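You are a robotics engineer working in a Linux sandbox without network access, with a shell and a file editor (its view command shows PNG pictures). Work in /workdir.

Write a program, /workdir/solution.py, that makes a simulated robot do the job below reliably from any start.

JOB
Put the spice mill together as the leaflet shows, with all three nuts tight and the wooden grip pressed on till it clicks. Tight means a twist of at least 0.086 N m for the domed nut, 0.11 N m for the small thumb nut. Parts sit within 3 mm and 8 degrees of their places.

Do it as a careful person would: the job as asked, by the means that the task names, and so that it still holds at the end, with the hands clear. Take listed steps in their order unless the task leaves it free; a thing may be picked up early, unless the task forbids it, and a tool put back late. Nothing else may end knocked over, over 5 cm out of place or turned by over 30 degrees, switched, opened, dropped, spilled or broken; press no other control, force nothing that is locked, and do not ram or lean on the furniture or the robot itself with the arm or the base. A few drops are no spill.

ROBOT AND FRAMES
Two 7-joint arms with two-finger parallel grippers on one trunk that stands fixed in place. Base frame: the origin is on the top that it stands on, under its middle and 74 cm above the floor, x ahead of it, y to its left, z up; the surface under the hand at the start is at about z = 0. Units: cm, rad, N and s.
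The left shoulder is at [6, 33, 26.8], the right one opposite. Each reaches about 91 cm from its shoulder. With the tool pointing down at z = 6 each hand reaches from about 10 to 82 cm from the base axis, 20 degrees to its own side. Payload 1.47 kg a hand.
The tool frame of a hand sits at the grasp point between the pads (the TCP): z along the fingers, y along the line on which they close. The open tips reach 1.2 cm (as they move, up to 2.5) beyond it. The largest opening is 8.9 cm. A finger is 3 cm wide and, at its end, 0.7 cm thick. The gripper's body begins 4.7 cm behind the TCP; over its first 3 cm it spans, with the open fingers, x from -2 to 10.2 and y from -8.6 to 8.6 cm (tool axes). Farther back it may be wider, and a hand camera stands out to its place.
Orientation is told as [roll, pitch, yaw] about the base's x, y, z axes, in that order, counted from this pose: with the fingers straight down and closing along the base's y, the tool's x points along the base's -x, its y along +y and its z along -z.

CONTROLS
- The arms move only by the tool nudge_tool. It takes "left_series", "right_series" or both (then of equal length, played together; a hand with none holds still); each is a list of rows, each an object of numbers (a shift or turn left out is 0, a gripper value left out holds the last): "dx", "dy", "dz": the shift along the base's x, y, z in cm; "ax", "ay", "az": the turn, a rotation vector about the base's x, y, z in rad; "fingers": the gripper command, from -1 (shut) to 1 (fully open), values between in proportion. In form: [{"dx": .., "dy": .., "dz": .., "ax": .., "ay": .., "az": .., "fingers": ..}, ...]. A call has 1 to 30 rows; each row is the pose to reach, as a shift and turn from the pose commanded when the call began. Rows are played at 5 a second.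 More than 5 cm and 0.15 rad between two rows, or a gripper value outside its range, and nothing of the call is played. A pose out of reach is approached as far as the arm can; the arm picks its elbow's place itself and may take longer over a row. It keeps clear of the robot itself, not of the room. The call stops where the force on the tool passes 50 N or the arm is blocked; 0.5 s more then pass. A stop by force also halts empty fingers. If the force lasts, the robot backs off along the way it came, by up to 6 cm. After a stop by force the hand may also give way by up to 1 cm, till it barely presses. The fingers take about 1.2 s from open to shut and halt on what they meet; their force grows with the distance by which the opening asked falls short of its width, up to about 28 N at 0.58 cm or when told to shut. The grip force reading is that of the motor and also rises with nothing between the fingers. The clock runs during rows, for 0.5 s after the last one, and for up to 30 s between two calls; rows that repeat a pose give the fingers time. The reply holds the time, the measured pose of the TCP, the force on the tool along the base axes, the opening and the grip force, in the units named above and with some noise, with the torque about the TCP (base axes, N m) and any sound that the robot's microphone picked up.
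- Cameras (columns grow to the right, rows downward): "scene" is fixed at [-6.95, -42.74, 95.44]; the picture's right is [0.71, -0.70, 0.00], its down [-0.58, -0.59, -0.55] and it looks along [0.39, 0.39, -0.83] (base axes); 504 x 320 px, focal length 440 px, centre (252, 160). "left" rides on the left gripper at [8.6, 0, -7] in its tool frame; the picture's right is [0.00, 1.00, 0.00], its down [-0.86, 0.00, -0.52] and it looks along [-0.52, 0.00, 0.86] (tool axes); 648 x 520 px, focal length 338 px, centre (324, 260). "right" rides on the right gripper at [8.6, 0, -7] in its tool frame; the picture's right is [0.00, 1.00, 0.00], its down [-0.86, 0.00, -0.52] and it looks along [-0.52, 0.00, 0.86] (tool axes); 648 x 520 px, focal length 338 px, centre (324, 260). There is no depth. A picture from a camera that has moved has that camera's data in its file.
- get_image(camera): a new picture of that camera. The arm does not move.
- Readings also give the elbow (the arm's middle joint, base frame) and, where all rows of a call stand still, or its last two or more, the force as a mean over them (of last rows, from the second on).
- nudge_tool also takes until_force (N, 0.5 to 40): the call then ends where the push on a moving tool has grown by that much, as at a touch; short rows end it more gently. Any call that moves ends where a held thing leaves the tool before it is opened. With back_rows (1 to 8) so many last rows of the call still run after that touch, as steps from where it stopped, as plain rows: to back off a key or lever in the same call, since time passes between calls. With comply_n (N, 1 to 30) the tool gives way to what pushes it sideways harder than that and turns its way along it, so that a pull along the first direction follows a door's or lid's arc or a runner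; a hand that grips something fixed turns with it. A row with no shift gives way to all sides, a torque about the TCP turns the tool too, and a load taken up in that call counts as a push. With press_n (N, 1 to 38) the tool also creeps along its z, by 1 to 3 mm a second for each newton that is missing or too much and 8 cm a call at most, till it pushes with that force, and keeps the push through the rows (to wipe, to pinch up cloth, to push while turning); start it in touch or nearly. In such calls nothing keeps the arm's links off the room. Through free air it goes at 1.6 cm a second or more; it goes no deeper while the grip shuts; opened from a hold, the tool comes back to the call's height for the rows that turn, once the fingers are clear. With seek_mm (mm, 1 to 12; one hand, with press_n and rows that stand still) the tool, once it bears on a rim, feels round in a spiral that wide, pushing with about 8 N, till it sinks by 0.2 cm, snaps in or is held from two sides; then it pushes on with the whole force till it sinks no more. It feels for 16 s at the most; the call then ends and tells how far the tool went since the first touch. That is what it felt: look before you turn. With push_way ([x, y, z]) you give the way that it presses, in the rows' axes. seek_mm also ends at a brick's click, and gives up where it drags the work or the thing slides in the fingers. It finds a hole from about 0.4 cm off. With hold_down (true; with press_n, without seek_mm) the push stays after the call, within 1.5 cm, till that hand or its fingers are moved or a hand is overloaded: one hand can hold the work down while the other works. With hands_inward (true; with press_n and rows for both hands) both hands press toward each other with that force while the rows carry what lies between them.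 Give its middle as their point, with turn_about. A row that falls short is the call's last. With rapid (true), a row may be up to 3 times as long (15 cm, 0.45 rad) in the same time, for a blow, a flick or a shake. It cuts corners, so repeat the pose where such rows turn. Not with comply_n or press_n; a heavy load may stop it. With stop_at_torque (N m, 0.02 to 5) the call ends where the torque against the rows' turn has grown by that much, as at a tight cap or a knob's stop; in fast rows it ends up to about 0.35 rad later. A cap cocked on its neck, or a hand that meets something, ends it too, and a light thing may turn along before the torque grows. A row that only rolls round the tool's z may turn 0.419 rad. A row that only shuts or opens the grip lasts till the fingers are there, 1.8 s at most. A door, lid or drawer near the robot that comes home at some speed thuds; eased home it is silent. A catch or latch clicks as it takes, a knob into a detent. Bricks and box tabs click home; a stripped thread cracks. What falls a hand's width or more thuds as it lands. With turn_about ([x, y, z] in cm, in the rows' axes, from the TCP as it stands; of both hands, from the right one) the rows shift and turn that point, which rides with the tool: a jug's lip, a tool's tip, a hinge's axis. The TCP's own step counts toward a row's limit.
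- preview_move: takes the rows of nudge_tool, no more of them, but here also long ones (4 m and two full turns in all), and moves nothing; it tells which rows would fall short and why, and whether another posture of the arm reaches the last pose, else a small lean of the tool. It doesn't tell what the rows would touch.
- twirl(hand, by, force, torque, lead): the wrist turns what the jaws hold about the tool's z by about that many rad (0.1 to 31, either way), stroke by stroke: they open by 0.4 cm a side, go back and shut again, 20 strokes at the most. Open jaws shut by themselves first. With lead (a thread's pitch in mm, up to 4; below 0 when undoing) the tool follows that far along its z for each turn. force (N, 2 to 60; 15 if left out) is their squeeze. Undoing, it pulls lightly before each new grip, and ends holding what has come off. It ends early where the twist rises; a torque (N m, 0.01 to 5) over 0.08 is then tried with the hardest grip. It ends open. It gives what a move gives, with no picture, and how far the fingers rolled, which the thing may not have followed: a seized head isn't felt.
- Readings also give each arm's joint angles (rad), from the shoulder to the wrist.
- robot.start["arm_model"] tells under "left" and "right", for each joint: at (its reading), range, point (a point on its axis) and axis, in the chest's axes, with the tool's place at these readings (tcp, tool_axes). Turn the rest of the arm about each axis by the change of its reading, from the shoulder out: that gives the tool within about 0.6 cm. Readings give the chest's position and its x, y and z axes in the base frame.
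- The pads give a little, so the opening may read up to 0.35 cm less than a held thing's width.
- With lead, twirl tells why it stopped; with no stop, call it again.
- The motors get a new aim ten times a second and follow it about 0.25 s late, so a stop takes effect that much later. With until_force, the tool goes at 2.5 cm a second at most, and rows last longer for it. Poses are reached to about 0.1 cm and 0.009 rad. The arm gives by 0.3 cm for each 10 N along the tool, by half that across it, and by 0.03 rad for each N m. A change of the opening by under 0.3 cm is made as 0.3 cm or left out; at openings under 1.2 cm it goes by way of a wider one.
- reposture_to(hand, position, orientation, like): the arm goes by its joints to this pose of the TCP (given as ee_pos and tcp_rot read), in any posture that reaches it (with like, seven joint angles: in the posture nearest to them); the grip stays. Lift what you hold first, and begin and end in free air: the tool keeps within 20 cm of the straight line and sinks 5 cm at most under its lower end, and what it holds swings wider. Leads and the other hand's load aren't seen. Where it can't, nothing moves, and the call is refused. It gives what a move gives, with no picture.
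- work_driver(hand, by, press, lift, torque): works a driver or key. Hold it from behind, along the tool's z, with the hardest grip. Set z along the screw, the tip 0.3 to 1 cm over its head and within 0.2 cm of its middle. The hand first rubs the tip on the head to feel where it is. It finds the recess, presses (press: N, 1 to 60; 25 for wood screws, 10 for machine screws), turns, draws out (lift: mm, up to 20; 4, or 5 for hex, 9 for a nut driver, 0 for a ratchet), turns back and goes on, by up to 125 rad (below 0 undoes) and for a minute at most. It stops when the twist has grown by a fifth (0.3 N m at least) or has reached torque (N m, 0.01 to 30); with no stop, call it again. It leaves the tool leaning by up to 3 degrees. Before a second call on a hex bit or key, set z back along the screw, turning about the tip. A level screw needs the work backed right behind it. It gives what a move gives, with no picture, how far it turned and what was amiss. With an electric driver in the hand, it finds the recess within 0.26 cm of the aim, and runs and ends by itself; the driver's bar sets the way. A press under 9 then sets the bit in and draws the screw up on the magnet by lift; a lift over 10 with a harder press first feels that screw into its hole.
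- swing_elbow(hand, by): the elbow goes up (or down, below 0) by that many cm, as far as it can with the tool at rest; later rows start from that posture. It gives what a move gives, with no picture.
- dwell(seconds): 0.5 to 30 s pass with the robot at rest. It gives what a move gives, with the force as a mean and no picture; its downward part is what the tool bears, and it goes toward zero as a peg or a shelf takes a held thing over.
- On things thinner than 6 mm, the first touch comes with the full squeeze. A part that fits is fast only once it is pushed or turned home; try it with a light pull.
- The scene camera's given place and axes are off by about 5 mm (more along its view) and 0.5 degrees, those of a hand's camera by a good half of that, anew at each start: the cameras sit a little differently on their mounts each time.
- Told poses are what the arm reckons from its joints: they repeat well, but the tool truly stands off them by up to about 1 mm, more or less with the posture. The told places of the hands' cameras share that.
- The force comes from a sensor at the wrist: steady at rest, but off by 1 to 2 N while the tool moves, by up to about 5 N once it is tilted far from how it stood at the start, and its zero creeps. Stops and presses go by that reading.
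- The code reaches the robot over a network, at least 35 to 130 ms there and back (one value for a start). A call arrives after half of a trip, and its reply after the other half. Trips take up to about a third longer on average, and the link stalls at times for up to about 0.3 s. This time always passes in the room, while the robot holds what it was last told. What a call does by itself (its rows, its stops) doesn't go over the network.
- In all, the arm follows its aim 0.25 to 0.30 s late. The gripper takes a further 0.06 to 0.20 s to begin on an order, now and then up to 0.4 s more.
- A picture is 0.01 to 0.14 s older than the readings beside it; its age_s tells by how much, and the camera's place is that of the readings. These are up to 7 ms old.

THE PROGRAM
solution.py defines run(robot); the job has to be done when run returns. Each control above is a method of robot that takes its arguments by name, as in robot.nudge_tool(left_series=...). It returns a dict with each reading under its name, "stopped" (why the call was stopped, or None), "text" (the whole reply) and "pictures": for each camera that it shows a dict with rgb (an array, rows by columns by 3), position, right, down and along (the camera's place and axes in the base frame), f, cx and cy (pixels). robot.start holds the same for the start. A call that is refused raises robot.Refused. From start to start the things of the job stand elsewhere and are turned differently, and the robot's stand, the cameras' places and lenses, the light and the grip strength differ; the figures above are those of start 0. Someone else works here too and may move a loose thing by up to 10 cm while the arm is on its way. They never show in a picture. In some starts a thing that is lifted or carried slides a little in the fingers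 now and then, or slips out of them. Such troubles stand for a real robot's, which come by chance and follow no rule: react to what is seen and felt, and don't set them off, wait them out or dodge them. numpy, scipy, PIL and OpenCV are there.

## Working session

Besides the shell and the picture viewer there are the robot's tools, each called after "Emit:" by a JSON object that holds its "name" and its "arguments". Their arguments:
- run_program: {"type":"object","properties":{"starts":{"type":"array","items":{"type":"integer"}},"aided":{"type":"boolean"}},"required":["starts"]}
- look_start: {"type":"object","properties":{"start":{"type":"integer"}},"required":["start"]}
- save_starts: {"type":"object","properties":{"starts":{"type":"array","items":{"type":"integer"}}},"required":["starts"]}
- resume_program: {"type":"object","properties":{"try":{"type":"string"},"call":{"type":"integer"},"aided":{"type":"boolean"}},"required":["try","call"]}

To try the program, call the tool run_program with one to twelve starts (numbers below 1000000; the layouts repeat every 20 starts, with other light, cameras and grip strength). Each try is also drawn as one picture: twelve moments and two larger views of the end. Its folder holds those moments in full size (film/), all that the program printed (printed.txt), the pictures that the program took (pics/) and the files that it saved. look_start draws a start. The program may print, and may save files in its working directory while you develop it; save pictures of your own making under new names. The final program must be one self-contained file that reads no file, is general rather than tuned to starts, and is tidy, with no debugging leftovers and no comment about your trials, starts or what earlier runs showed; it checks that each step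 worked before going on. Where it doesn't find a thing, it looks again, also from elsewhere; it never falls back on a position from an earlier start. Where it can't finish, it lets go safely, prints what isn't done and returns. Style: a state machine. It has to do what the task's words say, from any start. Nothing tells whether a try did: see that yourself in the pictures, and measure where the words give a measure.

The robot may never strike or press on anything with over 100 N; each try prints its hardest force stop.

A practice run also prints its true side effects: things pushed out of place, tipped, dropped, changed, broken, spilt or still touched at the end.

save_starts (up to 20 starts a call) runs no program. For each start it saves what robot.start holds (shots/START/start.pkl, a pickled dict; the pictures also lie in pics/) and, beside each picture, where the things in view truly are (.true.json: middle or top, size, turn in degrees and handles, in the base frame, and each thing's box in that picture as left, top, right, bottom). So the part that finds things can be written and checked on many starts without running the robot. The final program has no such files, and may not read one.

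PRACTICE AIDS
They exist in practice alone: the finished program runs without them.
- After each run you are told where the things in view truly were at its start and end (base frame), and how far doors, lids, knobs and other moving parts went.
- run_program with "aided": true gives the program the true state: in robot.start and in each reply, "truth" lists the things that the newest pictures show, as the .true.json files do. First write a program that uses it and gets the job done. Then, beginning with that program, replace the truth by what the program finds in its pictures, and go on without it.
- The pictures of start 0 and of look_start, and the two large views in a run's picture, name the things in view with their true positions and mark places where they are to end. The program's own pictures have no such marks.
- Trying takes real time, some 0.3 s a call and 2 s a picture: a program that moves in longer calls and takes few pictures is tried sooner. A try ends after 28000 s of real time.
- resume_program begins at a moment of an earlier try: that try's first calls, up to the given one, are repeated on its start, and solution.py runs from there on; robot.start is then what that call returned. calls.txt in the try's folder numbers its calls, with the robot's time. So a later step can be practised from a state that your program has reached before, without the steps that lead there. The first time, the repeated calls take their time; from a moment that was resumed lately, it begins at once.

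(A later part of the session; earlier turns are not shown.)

```bash
cd /workdir && cat src/40_body.py
```

```text
# ---------------------------------------------------------------- the robot's own body

DOWN = np.diag([-1.0, 1.0, -1.0])
CAMERA_AT = np.array([8.6, 0, -7.0])
SIGHT = 0.42  # a hand's camera sees freely past the fingers at this angle to them
WIDEST = 8.9


def tool_axes(yaw, lean=0.0):
    """Fingers down; a positive lean lifts the camera's side of the hand."""
    return about_z(yaw) @ about_y(lean) @ DOWN


def from_angles(angles):
    return about_z(angles[2]) @ about_y(angles[1]) @ turn([angles[0], 0, 0]) @ DOWN


def to_angles(R):
    M = R @ DOWN
    return [np.arctan2(M[2, 1], M[2, 2]), np.arcsin(np.clip(-M[2, 0], -1, 1)), heading(M)]


def camera_pose(target, span, bearing, slant, upright):
    """The tool's pose for looking at a point from this bearing, with the camera over or under the fingers."""
    R = tool_axes(bearing, SIGHT + slant) if upright else tool_axes(bearing + np.pi, SIGHT - slant)
    return target - R @ (CAMERA_AT + span * np.array([-np.sin(SIGHT), 0, np.cos(SIGHT)])), R


def tip_reach(width):
    """How far the fingertips stand beyond the TCP at this opening."""
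    return np.sqrt(30.25 - (width / 2 - 0.9) ** 2) - 2.99


def finger_blocks(width):
    tip, blocks = tip_reach(width), []
    for s in both(1):
        inner = s * width / 2
        blocks += [Block(both(1.5), (inner, inner + s * 0.7), (tip - 4.2, tip)),
                   Block(both(0.8), (inner + s * 0.3, inner + s * 1.35), (tip - 4.2, tip - 0.85)),
                   Block(both(0.9), (inner + s * 0.2, inner + s * 1.9), (tip - 5.2, tip - 3.3))]
    return blocks


def palm_blocks(width):
    tip = tip_reach(width)
    blocks = [Block(both(2.4), both(5.3), (-9, -4.7)), Block(both(4.4), both(4.6), (-20, -9)),
              Block((-6, -3), both(1.8), (-12, -8)), Block((2, 9.5), both(2.2), (-13.5, -8)),
              Block((7, 10.5), both(2.4), (-10.5, -6.3))]
    for s in both(1):
        blocks += [Block(both(0.8), (0, s * 4.3), (-2.2, 0), at=(0, s * (width / 2 + 1.7), tip - 4.2), R=turn([-s * 0.6, 0, 0])),
                   Block(both(0.8), (0, s * min(width / 2 + 5.3, 8.7)), (-9, tip - 6.6))]
    return blocks


@lru_cache(None)
def finger_dots(width):
    return np.vstack([block.lines(0.45)[:, :3] for block in finger_blocks(width)])


@lru_cache(None)
def palm_dots(width):
    return np.vstack([block.lines(1.2)[:, :3] for block in palm_blocks(width)] + [palm_blocks(width)[0].skin(1.2)])


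def link_block(a, b, radius):
    return Block(both(radius), both(radius), (-radius / 2, np.linalg.norm(b - a) + radius / 2), at=a, R=swing(UP, unit(b - a)))


class Blocks:
    """Many blocks at once, placed by R and t."""

    def __init__(self, blocks, R=np.eye(3), t=np.zeros(3), margin=0.0):
        self.R = R @ np.array([b.R for b in blocks])
        self.at = np.array([b.at for b in blocks]) @ R.T + t
        self.lo, self.hi = np.array([b.lo for b in blocks]) - margin, np.array([b.hi for b in blocks]) + margin

    def own(self, P):
        return (P[None] - self.at[:, None]) @ self.R

    def distance(self, P):
        Q = self.own(P)
        return np.linalg.norm(np.maximum(np.maximum(self.lo[:, None] - Q, Q - self.hi[:, None]), 0), axis=2).min(0)

    def hides(self, P, eye):
        Q = self.own(P)
        enter, leave = crossing(Q, self.own(eye[None]) - Q, self.lo[:, None], self.hi[:, None])
        return (np.maximum(enter, 0) < np.minimum(leave, 1)).any(0)


CAMERA_STAND = Block((-8, 9), both(6), (0, 90))


class Chain:
    """An arm's joints."""

    def __init__(self, start, side):
        model, chest = start["arm_model"][side], np.array(start["chest position"])
        self.rest, self.limits = np.array(model["at"]), np.array(model["range"])
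        self.points, self.axes = np.array(model["point"]) + chest, unit(model["axis"])
        self.tcp, self.tool = np.array(model["tcp"]) + chest, np.array(model["tool_axes"]).T
        self.sense = np.sign(self.axes[0, 2])
        self.cross = np.cross(np.eye(3), self.axes[:, None])
        self.cross2 = self.cross @ self.cross

    def forward(self, q):
        """The tool's place and axes, and each joint's place and axis."""
        angle = (q - self.rest)[:, None, None]
        steps = np.eye(3) + np.sin(angle) * self.cross + (1 - np.cos(angle)) * self.cross2
        R, t, points, axes = np.eye(3), np.zeros(3), np.empty((7, 3)), np.empty((7, 3))
        for i in range(7):
            points[i], axes[i] = R @ self.points[i] + t, R @ self.axes[i]
            R = R @ steps[i]
            t = points[i] - R @ self.points[i]
        return R @ self.tcp + t, R @ self.tool, points, axes

    def inverse(self, p, R, q, margin=0.08):
        lo, hi = self.limits[:, 0] + margin, self.limits[:, 1] - margin
        for _ in range(40):
            tcp, tool, points, axes = self.forward(q)
            error = np.r_[(p - tcp) / 30, turn_vector(R @ tool.T)]
            if np.abs(error).max() < 2e-3:
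                return q
            J = np.r_[np.cross(axes, tcp - points).T / 30, axes.T]
            for _ in range(2):
                step = J.T @ np.linalg.solve(J @ J.T + 1e-4 * np.eye(6), error)
                blocked = ((q <= lo) & (step < 0)) | ((q >= hi) & (step > 0))
                if not blocked.any():
                    break
                J[:, blocked] = 0
            q = np.clip(q + step * min(1, 0.5 / (np.abs(step).max() + 1e-9)), lo, hi)
        return None

    def postures(self, p, R):
        """Joint angles for a pose, with the elbow high and with it to either side."""
        wrist = p - 22 * R[:, 2] - self.points[0]
        for sway in (0, -0.6, 0.6):
            q = np.array([self.sense * np.arctan2(wrist[1], wrist[0]) - 0.8 * sway, -0.4, sway, 2.3, 0, 1.0, 0])
            _, tool, _, axes = self.forward(q)
            q[6] = np.clip(turn_vector(swing(R[:, 2], tool[:, 2]) @ R @ tool.T) @ axes[6], -2.9, 2.9)
            q = self.inverse(p, R, q)
            if q is not None:
                yield q

    @staticmethod
    def strain(q):
        return 0.3 * abs(q[2]) + 0.15 * abs(q[4]) + 2 * max(0, abs(q[6]) - 2.55) + max(0, 0.5 - q[5]) + 2 * max(0, q[3] - 2.7)

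    def link_blocks(self, q):
        """The column, the upper arm, the forearm and the wrist."""
        tcp, tool, points, _ = self.forward(q)
        return [link_block(points[0] * [1, 1, 0], points[0], 5.5), link_block(points[1], points[3], 6.5),
                link_block(points[3], points[4], 6), link_block(points[4], tcp - 19 * tool[:, 2], 5)]
```

```bash
cd /workdir && cat src/90_job.py
```

```text
# ---------------------------------------------------------------- the job

class State(Enum):
    SURVEY = auto()
    SQUARE_BOX = auto()
    NEXT_PART = auto()
    FIND = auto()
    SEARCH = auto()
    CHOOSE = auto()
    GRASP = auto()
    SET_DOWN = auto()
    CARRY = auto()
    LINE_UP = auto()
    SLIDE_IN = auto()
    PUSH_HOME = auto()
    INSERT = auto()
    START_THREAD = auto()
    SCREW = auto()
    PRESS_ON = auto()
    RELEASE = auto()
    CHECK = auto()
    RECOVER = auto()
    FINISH = auto()


# How often a state may be entered for one part.
LIMITS = {State.SURVEY: 3, State.SQUARE_BOX: 6, State.FIND: 14, State.SEARCH: 6, State.CARRY: 12, State.LINE_UP: 12,
          State.PUSH_HOME: 4, State.SCREW: 4, State.PRESS_ON: 4, State.RECOVER: 10}

# The left hand's places, yaws and leans for an overview of the table; the right hand's are their mirror images.
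OVERVIEW = [((34, 3, 26), 0.1, 0.15), ((42, 37, 26), 1.3, 0.45), ((23, 56, 28), 1.9, 0.55),
            ((20, 16, 29), 1.5, 0.2), ((25, 24, 28), 3.1, 0.3), ((31, 17, 26), 4.5, 0.6)]


class Job:
    def __init__(self, robot):
        self.bench = Bench()
        self.rig, self.things = Rig(robot, self.bench), self.bench.things
        self.left, self.right = self.rig.hands
        self.step, self.plan, self.stage, self.views = None, None, 0, []
        self.visits, self.failed, self.last_place, self.threaded = Counter(), [], None, False

    @property
    def hand(self):
        return self.plan.hand

    @property
    def part(self):
        return self.things[self.step.name]

    def run(self, state=State.SURVEY):
        while state is not State.FINISH:
            self.visits[state] += 1
            if self.visits[state] > LIMITS.get(state, np.inf) or self.rig.calls > MOST_CALLS:
                break
            try:
                state = getattr(self, state.name.lower())()
            except Trouble as trouble:
                print(f"{state.name}: {trouble}")
                state = State.RECOVER
        self.finish()

    # ------------------------------------------------------------ looking

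    def look(self, marks, shape, count, spans, slants, views=()):
        """Adds pictures of some points from new sides, taken by the nearer hand if it can."""
        views, target = list(views), marks.mean(0)
        near = min(self.rig.hands, key=lambda hand: abs(hand.home[0][1] - target[1]))
        for _ in range(count):
            for hand in (near, near.other):
                hand.other.park()
                pose = hand.vantage(marks, shape, [view.eye for view in views], spans, slants)
                if pose:
                    views.append(hand.picture_from(*pose))
                    break
        if not views:
            raise Trouble("no place to look from")
        return views

    def overview(self, shift):
        views = []
        for hand in self.rig.hands:
            hand.other.park()
            for (x, y, z), yaw, lean in OVERVIEW:
                p, R = np.array([x + shift, hand.sign * y, z + abs(shift)], float), tool_axes(hand.sign * yaw, lean)
                q = hand.reach(p, R, self.bench.ground(), hand.other.blocks())
                if q is not None:
                    views.append(hand.picture_from(p, R, q))
        return views

    def survey(self):
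        self.things.clear()
        self.views = self.overview(3 * (self.visits[State.SURVEY] - 1))
        if not self.bench.find_fixtures(self.views):
            return State.SURVEY
        for view in self.views:
            (self.left if view.side == "left" else self.right).mount = view.mount
        self.bench.find_parts(Relief(self.views, *TABLE, 0.25))
        return State.SQUARE_BOX

    def find(self):
        if self.step.name not in self.things:
            return State.SEARCH
        self.last_place, self.views = self.part.middle, []
        for count in (2, 1):
            span = 19 + self.part.shape.radius
            self.views = self.look(self.part.dots(30), self.part.shape, count, (span, span + 5), (0.7, 0.5, 0.9), self.views)
            if not self.bench.locate(self.step.name, self.views):
                return State.SEARCH
            if tilt(self.part.R) < 0.03:
                break
        return State.CHOOSE

    def search(self):
        """Looks around the place where the part was last seen, and the next time all over the table."""
        name = self.step.name
        self.things.pop(name, None)
        if self.last_place is not None:
            middle, self.last_place = self.last_place * [1, 1, 0], None
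            marks = middle + [(x, y, 1.5) for x, y in product((-9, -3, 3, 9), repeat=2)]
            views = self.look(marks, None, 4, (34, 39), (0.3, 0.45))
            self.bench.find_parts(Relief(views, middle[:2] - 24, middle[:2] + 24, 0.2))
        else:
            views, across = [], 3 * (self.visits[State.SEARCH] % 3)
            for board, corner in product(self.bench.boards, [(9, 8), (9, -8), (-11, -9), (-11, 9)]):
                marks = board.t + [(corner[0] + x, corner[1] + y, 1.5) for x, y in product((-4, 4), repeat=2)]
                views = self.look(marks, None, 1, (31 + across, 38), (0.3, 0.45), views)
            self.bench.find_parts(Relief(views, *TABLE, 0.25))
            if name not in self.things:
                self.bench.mistaken.clear()
                self.bench.find_parts_anew(Relief(views + self.overview(across - 3), *TABLE, 0.25))
        return State.FIND

    # ------------------------------------------------------------ taking a part

    def square_box(self):
        """The drawer goes in from the front, so a box that faces away is turned by its seat ring."""
        box, ground = self.bench.box, self.bench.ground()
        angle = np.clip(-heading(box.R), -1.7, 1.7)
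        if abs(angle) < 0.35:
            return State.NEXT_PART
        p = box.t + UP * (BOX_TOP + 0.15 + tip_reach(6.4))
        options = [(hand, R, hand.reach(p, R, ground, hand.other.blocks(hand.other.home_q), -1.15 * angle))
                   for hand in self.rig.hands for R in map(tool_axes, circle(12))]
        hand, R, q = min((option for option in options if option[2] is not None), key=lambda option: Chain.strain(option[2]))
        hand.other.park()
        hand.travel(p + 6 * UP, R, q)
        hand.grip(7.8)
        if self.bench.follow_box([hand.picture()]) > 1:
            return State.SQUARE_BOX
        if hand.feel(p, 5, 0.3) > 0.3:
            raise Trouble("the fingers did not get round the seat ring")
        hand.grip(SHUT)
        shift = [0, np.clip(np.mean([board.t[1] for board in self.bench.boards]) - box.t[1], -3, 3), 0]
        hand.move(hand.p + shift + 0.1 * UP, step=0.5)
        hand.move(hand.p, about_z(1.1 * angle) @ R)
        hand.grip(7.8)
        hand.move(hand.p + 8 * UP)
        self.bench.move_box(box.moved(shift, about_z(angle)))
        self.bench.follow_box(self.look(self.bench.box.dots(30), box.shape, 2, (32, 37), (0.5, 0.3)))
        return State.SQUARE_BOX

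    def next_part(self):
        remaining = [step for step in STEPS if step.name not in self.bench.fitted]
        if not remaining:
            return State.FINISH
        self.step, self.plan = remaining[0], None
        self.visits, self.failed, self.last_place, self.threaded = Counter(), [], None, False
        return State.FIND

    def choose(self):
        self.plan = Planner(self.rig, self.step, self.failed).plan()
        if not self.plan:
            raise Trouble(f"no way to grasp the {self.step.name}")
        return State.GRASP

    def grasp(self):
        plan, hand, name, width = self.plan, self.hand, self.step.name, self.plan.pinch.band.width
        p, R = plan.pinch.pose(plan.spin, self.part)
        self.failed.append((self.part.middle, R))
        above = way_out(R) * (self.part.skin[:, 2].max() - (p + tip_reach(width) * R[:, 2])[2] + 3.5)
        hand.other.park()
        hand.travel(p + above, R, plan.q)
        hand.grip(plan.opening)
        if not self.bench.confirm(name, hand.picture(), self.views):
            return State.FIND
        p, R = plan.pinch.pose(plan.spin, self.part)
        hand.settle(p + above, R)
        if hand.feel(p, 4, 0.25) > 0.25:
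            raise Trouble(f"the fingers met something beside the {name}")
        hand.grip(SHUT)
        if not -0.45 < hand.width - width < 0.3:
            raise Trouble(f"the fingers did not close on the {name}")
        centred = hand.p + hand.R[:, 1] * ((p - hand.p) @ hand.R[:, 1])
        hand.load = Load(name, width, self.part.within(R, centred))
        if hand.feel(hand.p + 3.5 * UP, 12, 0.35) > 0.5:
            hand.let_go(plan.opening)
            raise Trouble(f"the {name} does not come free")
        return State.CARRY if plan.to_seat else State.SET_DOWN

    def set_down(self):
        hand, goal = self.hand, self.plan.goal
        p, R = hand.pose_for(goal.thing)
        hand.travel(p + 5 * UP, R, goal.q)
        hand.feel(p - 0.3 * UP, 3, 0.2)
        hand.let_go(min(hand.width + 1.2, WIDEST))
        hand.move(hand.p + 5 * UP)
        return State.FIND

    # ------------------------------------------------------------ putting it in

    def target(self, height=0.0, aside=(0, 0, 0)):
        """Where the part is wanted, at some height over its seat."""
        step, base = self.step, self.things[self.step.base]
        thing = Thing(self.part.shape, self.plan.goal.thing.R, np.add(step.seat, aside)).placed(base.R, base.t).moved(height * UP)
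        if step.guide == "spindle":
            spindle = self.things["spindle"]
            thing.t[:2] = spindle.at([0, 0, min(thing.middle[2], SPINDLE_TOP) - spindle.t[2]])[:2]
            if step.name == "crank":
                thing.R = about_z(wrap(heading(spindle.R) - heading(thing.R), QUARTER)) @ thing.R
        return thing

    def staged(self):
        return self.target(self.step.stages[self.stage], DRAWER_OUT * (self.step.name == "drawer"))

    def bring_helper(self, marks, poses=()):
        """Takes the other hand to where it sees these points, clear of the working arm in the given poses."""
        hand, helper = self.hand, self.hand.other
        postures = [hand.chain.inverse(p, R, hand.q, 0) for p, R in poses]
        obstacles = [blocks for q in postures if q is not None for blocks in hand.blocks(q)]
        pose = helper.vantage(marks, self.part.shape, [hand.p + hand.R @ CAMERA_AT], (23, 27, 32), (1.05, 0.85, 1.25), obstacles)
        if pose:
            helper.grip(SHUT)
            helper.travel(*pose)

    def both_views(self):
        return [hand.picture() for hand in self.rig.hands if not hand.parked]

    def carry(self):
        hand, step, self.stage = self.hand, self.step, 0
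        hand.other.park()
        staged = self.staged()
        p, R = hand.pose_for(staged)
        top = max(self.things[name].skin[:, 2].max() for name in ("box", *self.bench.fitted))
        hand.travel(p + UP * max(3, top + 2 - staged.t[2]), R, self.plan.goal.q)
        seat, _ = hand.pose_for(self.target(0, DRAWER_LET_GO * (step.name == "drawer")))
        carried, self.things[step.name] = self.part, staged
        lower = staged.dots(60)
        lower = lower[lower[:, 2] < staged.t[2] + 2.5]
        marks = np.r_[lower, np.linspace(staged.t - 0.7 * UP, staged.t - 2 * UP, len(lower))] if step.name != "drawer" else lower
        self.bring_helper(marks, [(p, R), (seat, R), (seat, about_z(-step.sweep / 2) @ R), (seat, about_z(-step.sweep) @ R)])
        self.things[step.name] = carried
        views = self.both_views()
        if self.bench.follow_box(views) > 1.5:
            return State.CARRY
        self.measure(views)
        return State.LINE_UP

    def measure(self, views):
        """Measures the held part together with the mill, so that the cameras' errors cancel."""
        hand, load, kind = self.hand, self.hand.load, KIND[self.step.name]
        tie = grip_tie(hand.R[:, 1], self.part.R[:, 2], kind in ("hopper", "ring", "spindle"))
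        slips = [(0, 0, 0)] + [(x, z, 0) for x, z in product((-0.4, 0, 0.4), (-0.4, 0.4, 0.8))] + [(0, 0, a) for a in both(0.15)]
        starts = [self.part.moved(hand.R @ [x, 0, z], turn(a * hand.R[:, 1])) for x, z, a in slips]
        part = best_of([refine(start, views, (3, 2, 1.5), tie) for start in starts], views)
        part, = self.bench.measure_mill(views, [part], [tie])
        if support(part, views)[0] < 0.35:
            raise Trouble(f"the {load.name} is not seen in the hand")
        load.thing = (keyed(kind, part, views) if kind in KEYS else part).within(hand.R, hand.p)
        if self.step.name == "crank":
            self.things["spindle"] = keyed("spindle", self.things["spindle"], views)
        hand.read()

    def line_up(self):
        hand = self.hand
        p, R = hand.pose_for(self.staged())
        hand.move(np.array([*p[:2], hand.p[2]]), R, 1.0)
        if hand.feel(p, 3, 0.4) > 0.3:
            raise Trouble(f"the {self.step.name} touched too early")
        for _ in range(3):
            self.measure(self.both_views())
            staged = self.staged()
            miss = distance(self.part.t, staged.t) + 3 * angle_between(self.part.R, staged.R)
            hand.settle(*hand.pose_for(staged))
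            if miss < 0.25:
                break
        return State.SLIDE_IN if self.step.name == "drawer" else State.INSERT

    def slide_in(self):
        hand, out = self.hand, self.hand.p
        if hand.feel(hand.pose_for(self.target(0, DRAWER_LET_GO))[0], 3, 0.2) > 0.5:
            hand.move(out, step=1.0)
            return State.LINE_UP
        hand.let_go(hand.width + 1.2)
        hand.move(hand.p + 4 * UP)
        return State.PUSH_HOME

    def push_home(self):
        hand, seat = self.hand, self.target()
        R = seat.R @ tool_axes(self.plan.spin)
        knob = np.array([-7.0, 0, 1.0 + tip_reach(0)])
        before = self.part.at(knob - [0.9, 0, 0])
        hand.move(np.array([*before[:2], hand.p[2]]), R)
        hand.grip(SHUT)
        hand.feel(before, 3, 0.3)
        hand.feel(seat.at(knob + [0.4, 0, 0]), 2 + 2 * self.visits[State.PUSH_HOME], 0.15)
        hand.move(hand.p - seat.R[:, 0])
        hand.move(hand.p + 9 * UP)
        self.things["drawer"] = seat
        return State.CHECK

    def stir(self, radius, angle, force):
        """Moves the part about under a light push, so that it finds its hole."""
        hand, part = self.hand, self.part
        phases = [*circle(10)[1:], 0]
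        poses = [hand.pose_for(Thing(part.shape, about_z(angle * np.sin(a)) @ part.R,
                                     part.t + radius * np.array([np.cos(2 * a), np.sin(2 * a), 0]) * (a > 0))) for a in phases]
        hand.play(poses, press_n=force, push_way=[0, 0, -1])

    def insert(self):
        hand, step, free = self.hand, self.step, self.hand.force[2]
        last = self.stage + 1 == len(step.stages)
        height = (self.plan.goal.drop or -0.15) if last else step.stages[self.stage + 1]
        p, start = hand.pose_for(self.target(height))[0], hand.p
        allowed = 0.2 - min(height, 0) + (1.1 if step.sweep else 0.15 if step.name == "grip" else 0)
        force = float(np.clip(3 + free, 1.5, 8))
        for radius, angle in ((0.07, 0.05), (0.14, 0.1), (0.22, 0.16), (0.1, 0.2), (0, 0)):
            if hand.p[2] - p[2] < 0.05 or hand.feel(p) < allowed:
                if not last:
                    self.stage += 1
                    return State.LINE_UP
                return State.START_THREAD if step.sweep else State.PRESS_ON if step.name == "grip" else State.RELEASE
            if radius:
                self.stir(radius, angle * (KIND[step.name] not in ROUND), force)
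                p[:2] = hand.p[:2]
        hand.move(np.array([*hand.p[:2], start[2]]), step=1.0)
        return State.LINE_UP

    def release(self):
        hand = self.hand
        if self.step.name == "crank":
            hand.move(*hand.pose_for(Thing(self.part.shape, self.bench.box.R @ self.plan.goal.thing.R, self.part.t)))
        hand.let_go(min(hand.width + 0.8, WIDEST))
        hand.feel(hand.p + 2.5 * UP, 5, 0.4)
        hand.grip(min(hand.width + 2, WIDEST))
        hand.move(hand.p + 3 * UP)
        return State.CHECK

    # ------------------------------------------------------------ nuts and grip

    def cage_crank(self):
        """The other hand's fingers stand on both sides of the crank, so that it cannot swing."""
        helper, crank, box = self.hand.other, self.things["crank"], self.bench.box

        def pose(way):
            R = tool_axes(way + np.pi, -1.0)
            return box.t + about_z(way) @ [8.3, 0, 15.3] - tip_reach(2.2) * R[:, 2], R

        p, R = pose(heading(crank.R))
        q = helper.reach(p - 11 * R[:, 2], R, self.bench.ground(), self.hand.blocks())
        if q is None:
            raise Trouble("no way to hold the crank")
        helper.travel(p - 11 * R[:, 2], R, q)
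        helper.grip(6)
        if helper.feel(p, 4, 0.4) > 0.5:
            raise Trouble("the fingers did not get round the crank")
        helper.grip(2.2)
        helper.move(*pose(heading(box.R) - QUARTER), 0.5)

    def uncage_crank(self):
        helper = self.hand.other
        helper.grip(5)
        helper.move(helper.p - 11 * helper.R[:, 2])
        self.things["crank"] = Thing(SHAPES["crank"], self.bench.box.R @ about_z(-QUARTER), self.things["crank"].t)

    def start_thread(self):
        hand, step, nut, start = self.hand, self.step, self.part, self.hand.p
        poses = [hand.pose_for(Thing(nut.shape, about_z(-a) @ nut.R, nut.t)) for a in np.linspace(0, step.sweep, 19)[1:]]
        hand.play(poses, press_n=4, push_way=[0, 0, -1])
        if self.part.t[2] > self.target().t[2] + THREAD_STARTED[KIND[step.name]]:
            hand.move(start + 1.0 * UP, step=0.5)
            return State.LINE_UP
        hand.load, self.threaded = None, True
        return State.SCREW

    def screw(self):
        hand, step, nut = self.hand, self.step, self.part
        first = heading(self.bench.box.R @ self.plan.goal.thing.R) + self.plan.spin
        centre = self.plan.pinch.pose(self.plan.spin, Thing(nut.shape, np.eye(3), nut.t))[0]
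        lowest = centre[2] - (nut.t[2] - step.seat[2])
        if distance(hand.p, centre) > 1:
            hand.travel(centre + 5 * UP, tool_axes(first), self.plan.goal.q)
            hand.grip(hand.width + 1.4)
            hand.feel(centre, 4, 0.25)
        if step.name == "domed nut":
            self.cage_crank()
        tight = False
        for _ in range(24):
            stopped = hand.play(strokes(hand, centre, first, step.sweep, self.plan.pinch.band.width + 0.7), stop_at_torque=0.08)
            centre += [*np.clip(0.008 * hand.force[:2], -0.08, 0.08), 0]
            centre[2] = max(centre[2] - (not stopped) * PITCH * step.sweep / np.pi, lowest)
            tight = stopped and self.tighten(first - step.sweep)
            if tight:
                break
        hand.grip(self.plan.pinch.band.width + 0.8)
        hand.move(hand.p + 5 * UP)
        if step.name == "domed nut":
            self.uncage_crank()
        self.things[step.name] = self.target()
        return State.CHECK if tight else State.SCREW

    def tighten(self, last):
        """Turns on in small steps, as far as the stroke allows, until the wrist feels the twist that is asked."""
        hand = self.hand
        for _ in range(8):
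            if hand.width > self.plan.pinch.band.width + 0.2 or wrap(heading(hand.R @ DOWN) - last) < -0.1:
                break
            hand.play([(hand.p, about_z(-a) @ hand.R) for a in (0.03, 0.06, 0.06, 0.06)])
            if hand.torque[2] > self.step.torque:
                return True
        return False

    def press_on(self):
        hand, self.rig.heard = self.hand, ""
        if not hand.load:
            top = self.part.at([0, 0, 3.5]) + tip_reach(0) * UP
            R = tool_axes(heading(hand.R @ DOWN))
            hand.move(top + 4 * UP, R)
            hand.grip(SHUT)
            hand.feel(top - 0.5 * UP, 3, 0.2)
        for force in (10, 16, 22) if hand.load else (14, 22, 28, 34, 40):
            hand.feel(hand.p - (0.4 + 0.04 * force) * UP, force, 0.1)
            if "snap" in self.rig.heard or "click" in self.rig.heard:
                self.threaded = True
                break
        if hand.load:
            return State.RELEASE
        hand.move(hand.p + 5 * UP)
        return State.CHECK

    # ------------------------------------------------------------ checking and ending

    def check(self):
        step, kind = self.step, KIND[self.step.name]
        if step.sweep:
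            self.bring_helper(self.part.dots(40))
        self.views = views = self.both_views()
        self.bench.follow_box(views)
        self.bench.measure_mill(views)
        seat = self.target()
        if step.name == "crank":
            seat.R = self.bench.box.R @ self.plan.goal.thing.R
        way = -seat.R[:, 0] if step.name == "drawer" else UP
        tie = np.diag([1, 1, 1, 10, 10, 300 if kind in (*ROUND, *KEYS) else 10]) ** 2
        part = best_of([refine(seat.moved(s * way), views, (3, 2, 1.5), tie) for s in (0, 0.4, 0.8, 1.2, 1.7, 2.3, 3)], views)
        self.things[step.name] = part
        self.hand.other.park()
        if support(part, views)[0] < 0.35:
            self.threaded = False
            return State.SEARCH
        if (part.t - seat.t) @ way > 0.25 or distance(part.t, seat.t) > 0.4 or tilt(part.R) > 0.2:
            return State.PUSH_HOME if step.name == "drawer" else State.SCREW if step.sweep else State.CHOOSE
        if step.name == "grip" and not self.threaded:
            return State.PRESS_ON
        self.bench.fitted.append(step.name)
        return State.NEXT_PART

    def recover(self):
        if self.plan and self.hand.load:
            return State.CARRY if self.plan.to_seat else State.SET_DOWN
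        for hand in self.rig.hands:
            if not hand.parked:
                hand.grip(min(hand.width + 0.8, WIDEST))
                hand.feel(hand.p + 5 * way_out(hand.R), 8, 0.5)
        if not self.step:
            return State.SQUARE_BOX if "box" in self.things else State.SURVEY
        return State.SCREW if self.threaded and self.step.sweep else State.FIND

    def finish(self):
        for hand in self.rig.hands:
            with suppress(Trouble):
                if hand.load:
                    self.plan.goal = Planner(self.rig, self.step, []).table_goal(hand, self.plan.pinch, self.plan.spin, TIPS)
                    if self.plan.goal:
                        self.set_down()
            with suppress(Trouble):
                hand.park()
        undone = [step.name for step in STEPS if step.name not in self.bench.fitted]
        print(f"Not done: {', '.join(undone)}." if undone else "The spice mill is put together.")


def run(robot):
    Job(robot).run()
```

```bash
cd /workdir && cat src/70_hands.py src/60_bench.py
```

```text
# ---------------------------------------------------------------- moving the arms

SHUT = 0.0
MOST_CALLS = 2500


class Trouble(Exception):
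    """A step did not go as meant."""


@dataclass
class Load:
    name: str
    width: float
    thing: Thing  # in the tool's frame


class Rig:
    def __init__(self, robot, bench):
        self.robot, self.bench, self.reply, self.calls, self.heard = robot, bench, robot.start, 0, ""
        self.hands = [Hand(self, side) for side in ("left", "right")]
        self.hands[0].other, self.hands[1].other = self.hands[::-1]

    def call(self, control, **arguments):
        self.calls += 1
        try:
            self.reply = getattr(self.robot, control)(**arguments)
        except self.robot.Refused as refusal:
            raise Trouble(f"refused: {refusal}") from None
        self.heard += str(self.reply.get("heard") or "")
        for hand in self.hands:
            hand.read()
        return self.reply["stopped"]


class Hand:
    def __init__(self, rig, side):
        self.rig, self.bench, self.side, self.chain = rig, rig.bench, side, Chain(rig.robot.start, side)
        self.sign = 1 if side == "left" else -1
        self.mount, self.load, self.other = np.zeros(6), None, None
        self.home = np.array([20, 55 * self.sign, 32]), tool_axes(-2.15 * self.sign)
        self.home_q = next(self.chain.postures(*self.home))
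        self.read()

    def read(self):
        def reading(key):
            return np.array(self.rig.reply[f"{self.side}_{key}"], float)

        self.p, self.R, self.q = reading("ee_pos"), from_angles(reading("tcp_rot")), reading("joint angles")
        self.width, self.force, self.torque = float(reading("grip_width")), reading("ft_force"), reading("ft_torque")
        if self.load:
            self.bench.things[self.load.name] = self.load.thing.placed(self.R, self.p)

    def pose_for(self, thing):
        """The tool's pose that brings the held part to this pose."""
        R = thing.R @ self.load.thing.R.T
        return thing.t - R @ self.load.thing.t, R

    def blocks(self, q=None):
        p, R = (self.p, self.R) if q is None else self.chain.forward(q)[:2]
        return [Blocks(finger_blocks(self.width) + palm_blocks(self.width), R, p),
                Blocks(self.chain.link_blocks(self.q if q is None else q))]

    def picture(self):
        picture = self.rig.robot.get_image(camera=self.side)["pictures"][self.side]
        own = [Blocks(finger_blocks(self.width) + palm_blocks(self.width)[-4:], self.R, self.p, 0.06),
               Blocks(self.chain.link_blocks(self.q)[:2])]
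        return View(picture, self.side, self.mount, own + self.other.blocks(), self.bench.things)

    def fits(self, q, ground, obstacles, margin=1.5):
        """Whether the arm keeps clear of the things, of itself and of the obstacles in this posture."""
        p, R, joints, _ = self.chain.forward(q)
        palm = palm_dots(4.0)[::3] @ R.T + p
        limb = np.r_[np.linspace(joints[3], joints[4], 7), np.linspace(joints[4], p - 19 * R[:, 2], 4)]
        return (ground.gap(limb, 6) > 5.5 and Blocks(self.chain.link_blocks(q)[:2]).distance(palm).min() > 0.5
                and all(blocks.distance(palm).min() > margin and blocks.distance(limb).min() > margin + 4.5
                        for blocks in [Blocks([CAMERA_STAND]), *obstacles]))

    def reach(self, p, R, ground, obstacles, sweep=0.0, margin=1.5):
        """A posture for the pose from which the wrist can still turn clockwise by `sweep`, or None."""
        for q in self.chain.postures(p, R):
            if abs(q[6] - sweep * self.chain.forward(q)[3][6, 2]) < 2.98 and self.fits(q, ground, obstacles, margin):
                return q
        return None

    def route(self, p, R, q):
        """How high to rise before and after the swing to a pose so that it is free, with the posture after it."""
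        ground, obstacles = self.bench.ground(self.load and self.load.name), self.other.blocks()
        width = round(self.width, 1)
        dots = np.vstack([finger_dots(width)[::5], palm_dots(width)[::2], *([self.load.thing.dots(100)] if self.load else [])])

        def free(q):
            tcp, tool, _, _ = self.chain.forward(q)
            return ground.gap(dots @ tool.T + tcp, 2.5) > 2.5 and self.fits(q, ground, obstacles, 0.5)

        for height in (0, 16, 22, 28, 34, 40, 46):
            start, end = (np.array([*point[:2], max(point[2], height)]) for point in (self.p, p))
            first, last = self.chain.inverse(start, self.R, self.q, 0), self.chain.inverse(end, R, q)
            if first is not None and last is not None and all(map(free, np.linspace(first, last, 20))):
                return start, end, last
        return None

    def travel(self, p, R, q):
        start, end, q = self.route(p, R, q) or (*(np.array([*point[:2], max(point[2], 32)]) for point in (self.p, p)), q)
        if start[2] > self.p[2] + 0.1:
            self.move(start)
        self.repose(end, R, q)
        if end[2] > p[2] + 0.1:
            self.move(p, R)

    def repose(self, p, R, q):
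        stopped = self.rig.call("reposture_to", hand=self.side, position=[float(x) for x in p],
                                orientation=[float(x) for x in to_angles(R)], like=[float(x) for x in q])
        self.mind_load()
        if stopped or distance(self.p, p) > 1:
            raise Trouble(f"the {self.side} arm did not get there: {stopped}")

    @property
    def parked(self):
        return distance(self.p, self.home[0]) < 1 and angle_between(self.R, self.home[1]) < 0.1

    def park(self):
        if not self.parked:
            self.travel(*self.home, self.home_q)

    def mind_load(self):
        if self.load and self.width < self.load.width * 0.5:
            name, self.load = self.load.name, None
            raise Trouble(f"the {name} slipped out")

    def play(self, poses, **options):
        """Plays poses, each with an opening or without, and tells whether the call was stopped."""
        rows = []
        for p, R, *opening in poses:
            row = dict(zip(("dx", "dy", "dz", "ax", "ay", "az"), [*(p - self.p), *turn_vector(R @ self.R.T)]))
            row.update({"fingers": np.clip(2 * width / WIDEST - 1, -1, 1) for width in opening})
            rows.append({key: float(value) for key, value in row.items()})
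        stopped = self.rig.call("nudge_tool", **{f"{self.side}_series": rows}, **options)
        self.mind_load()
        if "out of reach" in self.rig.reply["text"]:
            raise Trouble(f"the {self.side} arm fell short")
        return bool(stopped)

    def grip(self, width):
        self.play([(self.p, self.R, width)] * 2)

    def let_go(self, width):
        self.load = None
        self.grip(width)

    def line(self, p, R, step):
        swivel = turn_vector(R @ self.R.T)
        count = int(max(distance(p, self.p) / step, np.linalg.norm(swivel) / 0.12)) + 1
        return [(self.p + (p - self.p) * s, turn(swivel * s) @ self.R) for s in np.arange(1, count + 1) / count]

    def move(self, p, R=None, step=2.5):
        """A straight move through free air."""
        R = self.R if R is None else R
        poses = self.line(p, R, step) + [(p, R)] * 2
        for k in range(0, len(poses), 30):
            if self.play(poses[k:k + 30]):
                raise Trouble(f"the {self.side} hand was stopped: {self.rig.reply['stopped']}")
        if distance(self.p, p) > 0.6:
            raise Trouble(f"the {self.side} arm fell short")

    def settle(self, p, R):
        """A straight move that is corrected until the pose is met closely."""
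        self.move(p, R, 1.0)
        for _ in range(2):
            if distance(self.p, p) > 0.04 or angle_between(self.R, R) > 0.005:
                self.move(p, R)

    def feel(self, p, force=3.0, step=0.15):
        """A straight move that ends at a touch; tells how much of the way is left."""
        way = unit(p - self.p)
        for _ in range(int(distance(p, self.p) / step / 28) + 1):
            if self.play(self.line(p, self.R, step)[:30], until_force=force):
                break
        return (p - self.p) @ way

    def vantage(self, marks, shape, eyes, spans, slants, obstacles=()):
        """The pose and posture for the best look at some points, from another side than the other eyes, or None."""
        target, ground, body = marks.mean(0), self.bench.ground(), self.other.blocks()
        options = []
        for span, slant, bearing, upright in product(spans, slants, circle(18), (False, True)):
            p, R = camera_pose(target, span, bearing, slant, upright)
            alike = [1 - abs(np.sin(bearing - np.arctan2(*(eye - target)[1::-1]))) for eye in eyes]
            cost = 2 * max(alike, default=0) + 0.04 * span + 0.4 * abs(slant - slants[0]) + 0.5 * (1 + R[2, 2])
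            options.append((cost + 0.04 * angle_between(R, self.R), p, R))
        good = []
        for cost, p, R in sorted(options, key=lambda option: option[0]):
            bound = min((option[0] for option in good), default=np.inf)
            if cost > bound:
                break
            if ground.gap(np.r_[finger_dots(0.5)[::5], palm_dots(0.5)[::2]] @ R.T + p, 2.5) < 2.5:
                continue
            eye = p + R @ CAMERA_AT
            cost += 4 * np.mean(~in_sight(marks + 0.7 * unit(eye - marks), eye, body, self.bench.things, shape))
            q = self.reach(p, R, ground, [*body, *obstacles], margin=2.5) if cost < bound else None
            if q is not None and cost + self.chain.strain(q) < bound and self.route(p, R, q):
                good.append((cost + self.chain.strain(q), p, R, q))
        return good[-1][1:] if good else None

    def picture_from(self, p, R, q):
        if self.width > 1:
            self.grip(0.5)
        self.travel(p, R, q)
        return self.picture()


# ---------------------------------------------------------------- what stands where

TABLE = np.array([(-4, -66), (68, 66)])


class Ground:
    """The height of whatever stands within some radius of each place."""
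    CORNER, SIZE = np.array([-15, -85]), np.array([100, 170])

    def __init__(self, things):
        self.points, self.maps = np.vstack([np.zeros((1, 3)), *(thing.skin for thing in things)]), {}

    def cells(self, P, cell):
        return tuple((np.clip(P[:, :2] - self.CORNER, 0, self.SIZE) / cell + 0.5).astype(int).T)

    def height(self, P, radius):
        cell = max(0.1, radius / 5)
        if radius not in self.maps:
            grid = np.zeros((self.SIZE / cell).astype(int) + 2, np.float32)
            np.maximum.at(grid, self.cells(self.points, cell), self.points[:, 2].astype(np.float32))
            span = 2 * round(radius / cell) + 1
            self.maps[radius] = cv2.dilate(grid, cv2.getStructuringElement(cv2.MORPH_ELLIPSE, (span, span)))
        return self.maps[radius][self.cells(P, cell)]

    def gap(self, P, radius):
        return (P[:, 2] - self.height(P, radius)).min()

    def stand(self, thing, flip=0.0):
        """The thing stood on its foot, or with a flip on its head, at the place where it is."""
        R = about_z(heading(thing.R @ about_y(flip))) @ about_y(flip)
        level = resting(thing.shape, R, 0).moved([*thing.middle[:2], 0])
        return level.moved(np.median(self.height(level.dots(100), 0.2)) * UP)


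@lru_cache(2)
def ground_of(*things):
    return Ground(things)


class Bench:
    def __init__(self):
        self.things, self.boards, self.fitted, self.woods, self.mistaken = {}, [], [], {}, []

    @property
    def box(self):
        return self.things["box"]

    def ground(self, without=None):
        return ground_of(*self.boards, *(thing for name, thing in self.things.items() if name != without))

    def move_box(self, box):
        for name in self.fitted:
            self.things[name] = self.things[name].within(self.box.R, self.box.t).placed(box.R, box.t)
        self.things["box"] = box

    def find_fixtures(self, views):
        """Finds the box, the boards, the leaflet and the napkin, and with them how the cameras are mounted."""
        self.woods = {side: wood_colour([view for view in views if view.side == side]) for side in ("left", "right")}
        relief = Relief(views, *TABLE, 0.4)
        (box,), = relief.peaks(poses_of("box"), 1, 1)
        boards = [board for board, in relief.peaks(poses_of("board"), 40, 1, [box]) if shade(board, views, self.woods)[2] < -0.2]
        boards = boards[:1] + [board for board in boards if distance(board.t, boards[0].t) > 22][:1]
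        if len(boards) < 2:
            return False
        box, *self.boards = adjust([box, *boards], [LEVEL] * 3, views, (8, 6, 4, 3, 2, 1.5), UNKNOWN_MOUNT)
        leaflets = relief.peaks(poses_of("leaflet"), 4, 1, [box, *self.boards])
        self.things["box"] = self.front_forward(box, views)
        self.things["leaflet"] = best_of([refine(leaflet, views, tie=LEVEL) for leaflet, in leaflets], views)
        self.find_fittings(views)
        self.find_napkin(views)
        return support(box, views)[0] > 0.4

    def front_forward(self, box, views):
        """The box with the side that bears the yellow label as its front."""
        def label(box):
            P = box.at([(-6.05, y, z) for y in np.linspace(-2, 2, 9) for z in (5.7, 6.0, 6.3)])
            facing = [view for view in views if unit(view.eye - P[0]) @ box.R[:, 0] < -0.17]
            seen = [tint(view.colours(P, box.shape), self.woods[view.side]) for view in facing]
            seen = [np.percentile(tints[:, 0] + tints[:, 2], 70) for tints in seen if len(tints) > 15]
            return np.median(seen) if seen else -0.6

        return max(box, box.moved(R=about_z(np.pi)), key=label)

    def find_fittings(self, views):
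        def choices(board, fittings):
            for R in (board.R, board.R @ about_z(np.pi)):
                things = {name: Thing(SHAPES[name], R, board.t + R @ place) for name, place in fittings.items()}
                yield sum(support(thing, views)[1] for thing in things.values()), things

        ways = [[max(choices(*pair), key=lambda choice: choice[0]) for pair in zip(boards, FITTINGS)]
                for boards in (self.boards, self.boards[::-1])]
        for _, things in max(ways, key=lambda way: way[0][0] + way[1][0]):
            self.things.update(things)

    def find_napkin(self, views):
        x, y = np.meshgrid(*(np.arange(*ends) for ends in TABLE.T), indexing="ij")
        P, votes = np.c_[x.ravel(), y.ravel(), np.ones(x.size)], np.zeros(x.size)
        for view in views:
            tints = tint(view.colours(P), self.woods[view.side])
            votes[view.sees(P)] += np.where(tints[:, 2] > 0.4, 1, -0.5)
        _, labels, stats, _ = cv2.connectedComponentsWithStats((votes > 0).reshape(x.shape).astype(np.uint8))
        for k in np.flatnonzero(stats[1:, cv2.CC_STAT_AREA] > 30) + 1:
            middle, size, angle = cv2.minAreaRect(P[labels.ravel() == k, :2].astype(np.float32))
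            block = Block(both(size[0] / 2 + 1), both(size[1] / 2 + 1), (0, 7.5))
            self.things[f"napkin {k}"] = Thing(Shape([block], gap=5), about_z(np.radians(angle)), [*middle, 0])

    def off_colour(self, kind, thing, views):
        lo, hi = np.array(LOOKS[kind][1:]).T
        colour = shade(thing, views, self.woods)
        return (((colour - np.clip(colour, lo, hi)) / (0.4, 0.15, 0.15)) ** 2).sum()

    def merit(self, kind, thing, views, ground):
        """About 1 for a part that is really there: by its edges, its colour and how it rests."""
        P = thing.dots(300)
        gaps = P[:, 2] - ground.height(P, 0.2)
        unsteady = max(gaps.min() - 0.3, 0) + (0 if kind in KEPT_ON else 2 * np.mean(gaps < -0.35))
        return support(thing, views)[1] / LOOKS[kind][0] - min(self.off_colour(kind, thing, views), 2) - unsteady

    def candidates(self, kind, relief, count, each):
        """Where a part of this kind may be, with its merit, the best first."""
        ground, found, keeper = self.ground(), [], self.things.get(KEPT_ON.get(kind))
        if keeper:
            thing = refine(Thing(SHAPES[kind], keeper.R, keeper.t), relief.views, (3, 2, 1.5), STANDING)
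            merit = self.merit(kind, thing, relief.views, ground)
            if merit > 0.45:
                return [(merit, thing)]
        taken = [thing for name, thing in self.things.items() if name not in ("rails", "peg")]
        taken += [thing for thing in self.mistaken if thing.shape is SHAPES[kind]]
        for poses in relief.peaks(poses_of(kind), count, each, taken):
            views = best_views(poses[0], relief.views)
            if views and self.off_colour(kind, poses[0], views) < 2:
                things = [refine(pose, views, (4, 3, 2)) for pose in (*poses, ground.stand(poses[0]))]
                found += [(self.merit(kind, thing, views, ground), thing) for thing in things]
        return sorted(found, key=lambda pair: -pair[0])

    def find_parts(self, relief):
        """Enters the parts that are not yet known and that the pictures show."""
        for kind, names in NAMES.items():
            missing = [name for name in names if name not in self.things]
            found = self.candidates(kind, relief, int(4 + 60 / LOOKS[kind][0]), 4) if missing else []
            for name in missing:
                if found and found[0][0] > 0.25:
                    self.things[name] = found[0][1]
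                    found = [pair for pair in found if distance(pair[1].middle, self.things[name].middle) > 1.8]

    def find_parts_anew(self, relief):
        loose = {name: self.things.pop(name) for name in KIND if name in self.things and name not in self.fitted}
        self.find_parts(relief)
        self.things.update({name: thing for name, thing in loose.items() if name not in self.things})

    def locate(self, name, views):
        """Measures a part in close pictures of the place where it is thought to be, or forgets it."""
        kind, guess = KIND[name], self.things.pop(name)
        ground, reach = self.ground(), guess.shape.radius + 4

        def merit(thing):
            return self.merit(kind, thing, views, ground)

        found = self.candidates(kind, Relief(views, guess.middle[:2] - reach, guess.middle[:2] + reach, 0.15), 2, 6)
        thing = max([refine(guess, views), *(thing for _, thing in found)], key=merit)
        for angle in (0.3, 0.12):
            turns = [*leanings((0, 1), (angle, 4)), turn(np.pi * thing.R[:, 0])]
            thing = max((refine(thing.moved(R=R), views) for R in turns), key=merit)
        if kind in SAME_WAY_UP and thing.R[2, 2] < 0:
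            thing = thing.moved(R=turn(np.pi * thing.R[:, 0]))
        if abs(thing.R[2, 2]) > np.cos(0.25):
            level = refine(ground.stand(thing, np.pi * (thing.R[2, 2] < 0)), views, tie=LEVEL)
            if merit(level) > 0.92 * merit(thing):
                thing = level
        if merit(thing) < 0.55:
            self.mistaken.append(guess)
            return False
        if kind in ROUND:
            thing = Thing(thing.shape, about_z(np.arctan2(thing.R[1, 2], thing.R[0, 2])) @ about_y(tilt(thing.R)), thing.t)
        self.things[name] = keyed(kind, thing, views) if kind in KEYS else thing
        return True

    def confirm(self, name, view, earlier):
        """Whether a part is still where it was measured; the new picture then goes into the measure."""
        thing = self.things[name]
        seen = refine(thing, [view], (4, 3, 2, 1.5), STANDING)
        if distance(seen.t, thing.t) > 0.4 or support(seen, [view])[0] < 0.4:
            return False
        self.things[name] = refine(thing, [view, *earlier], (3, 2, 1.5), STANDING if tilt(thing.R) > 0.01 else SHIFT_ONLY)
        return True

    def measure_mill(self, views, things=(), ties=()):
        """Measures the box, the spindle and the crank, which may shift a little, along with other things."""
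        names = [name for name in ("spindle", "crank") if name in self.fitted]
        own = [self.box, *(self.things[name] for name in names)]
        own_ties = [LEVEL, STANDING, SWINGING][:len(own)]
        box, *rest = adjust([*own, *things], [*own_ties, *ties], views, (4, 3, 2, 2, 1.5, 1.5), KNOWN_MOUNT)
        self.move_box(box)
        self.things.update(zip(names, rest))
        return rest[len(names):]

    def follow_box(self, views):
        """Measures the box anew and tells how far it has moved."""
        old = self.things.pop("box")
        box = refine(old, views, (8, 5, 3, 2, 1.5), LEVEL)
        if support(box, views)[0] < 0.45:
            places = Relief(views, old.t[:2] - 25, old.t[:2] + 25, 0.4).peaks(poses_of("box"), 3, 2)
            box = best_of([box, *(refine(pose, views, (8, 5, 3, 2, 1.5), LEVEL) for poses in places for pose in poses)], views)
            if box.R[:, 0] @ old.R[:, 0] < 0:
                box = box.moved(R=about_z(np.pi))
        self.things["box"] = old
        self.move_box(box)
        return distance(box.t, old.t) + 9 * angle_between(box.R, old.R)
```

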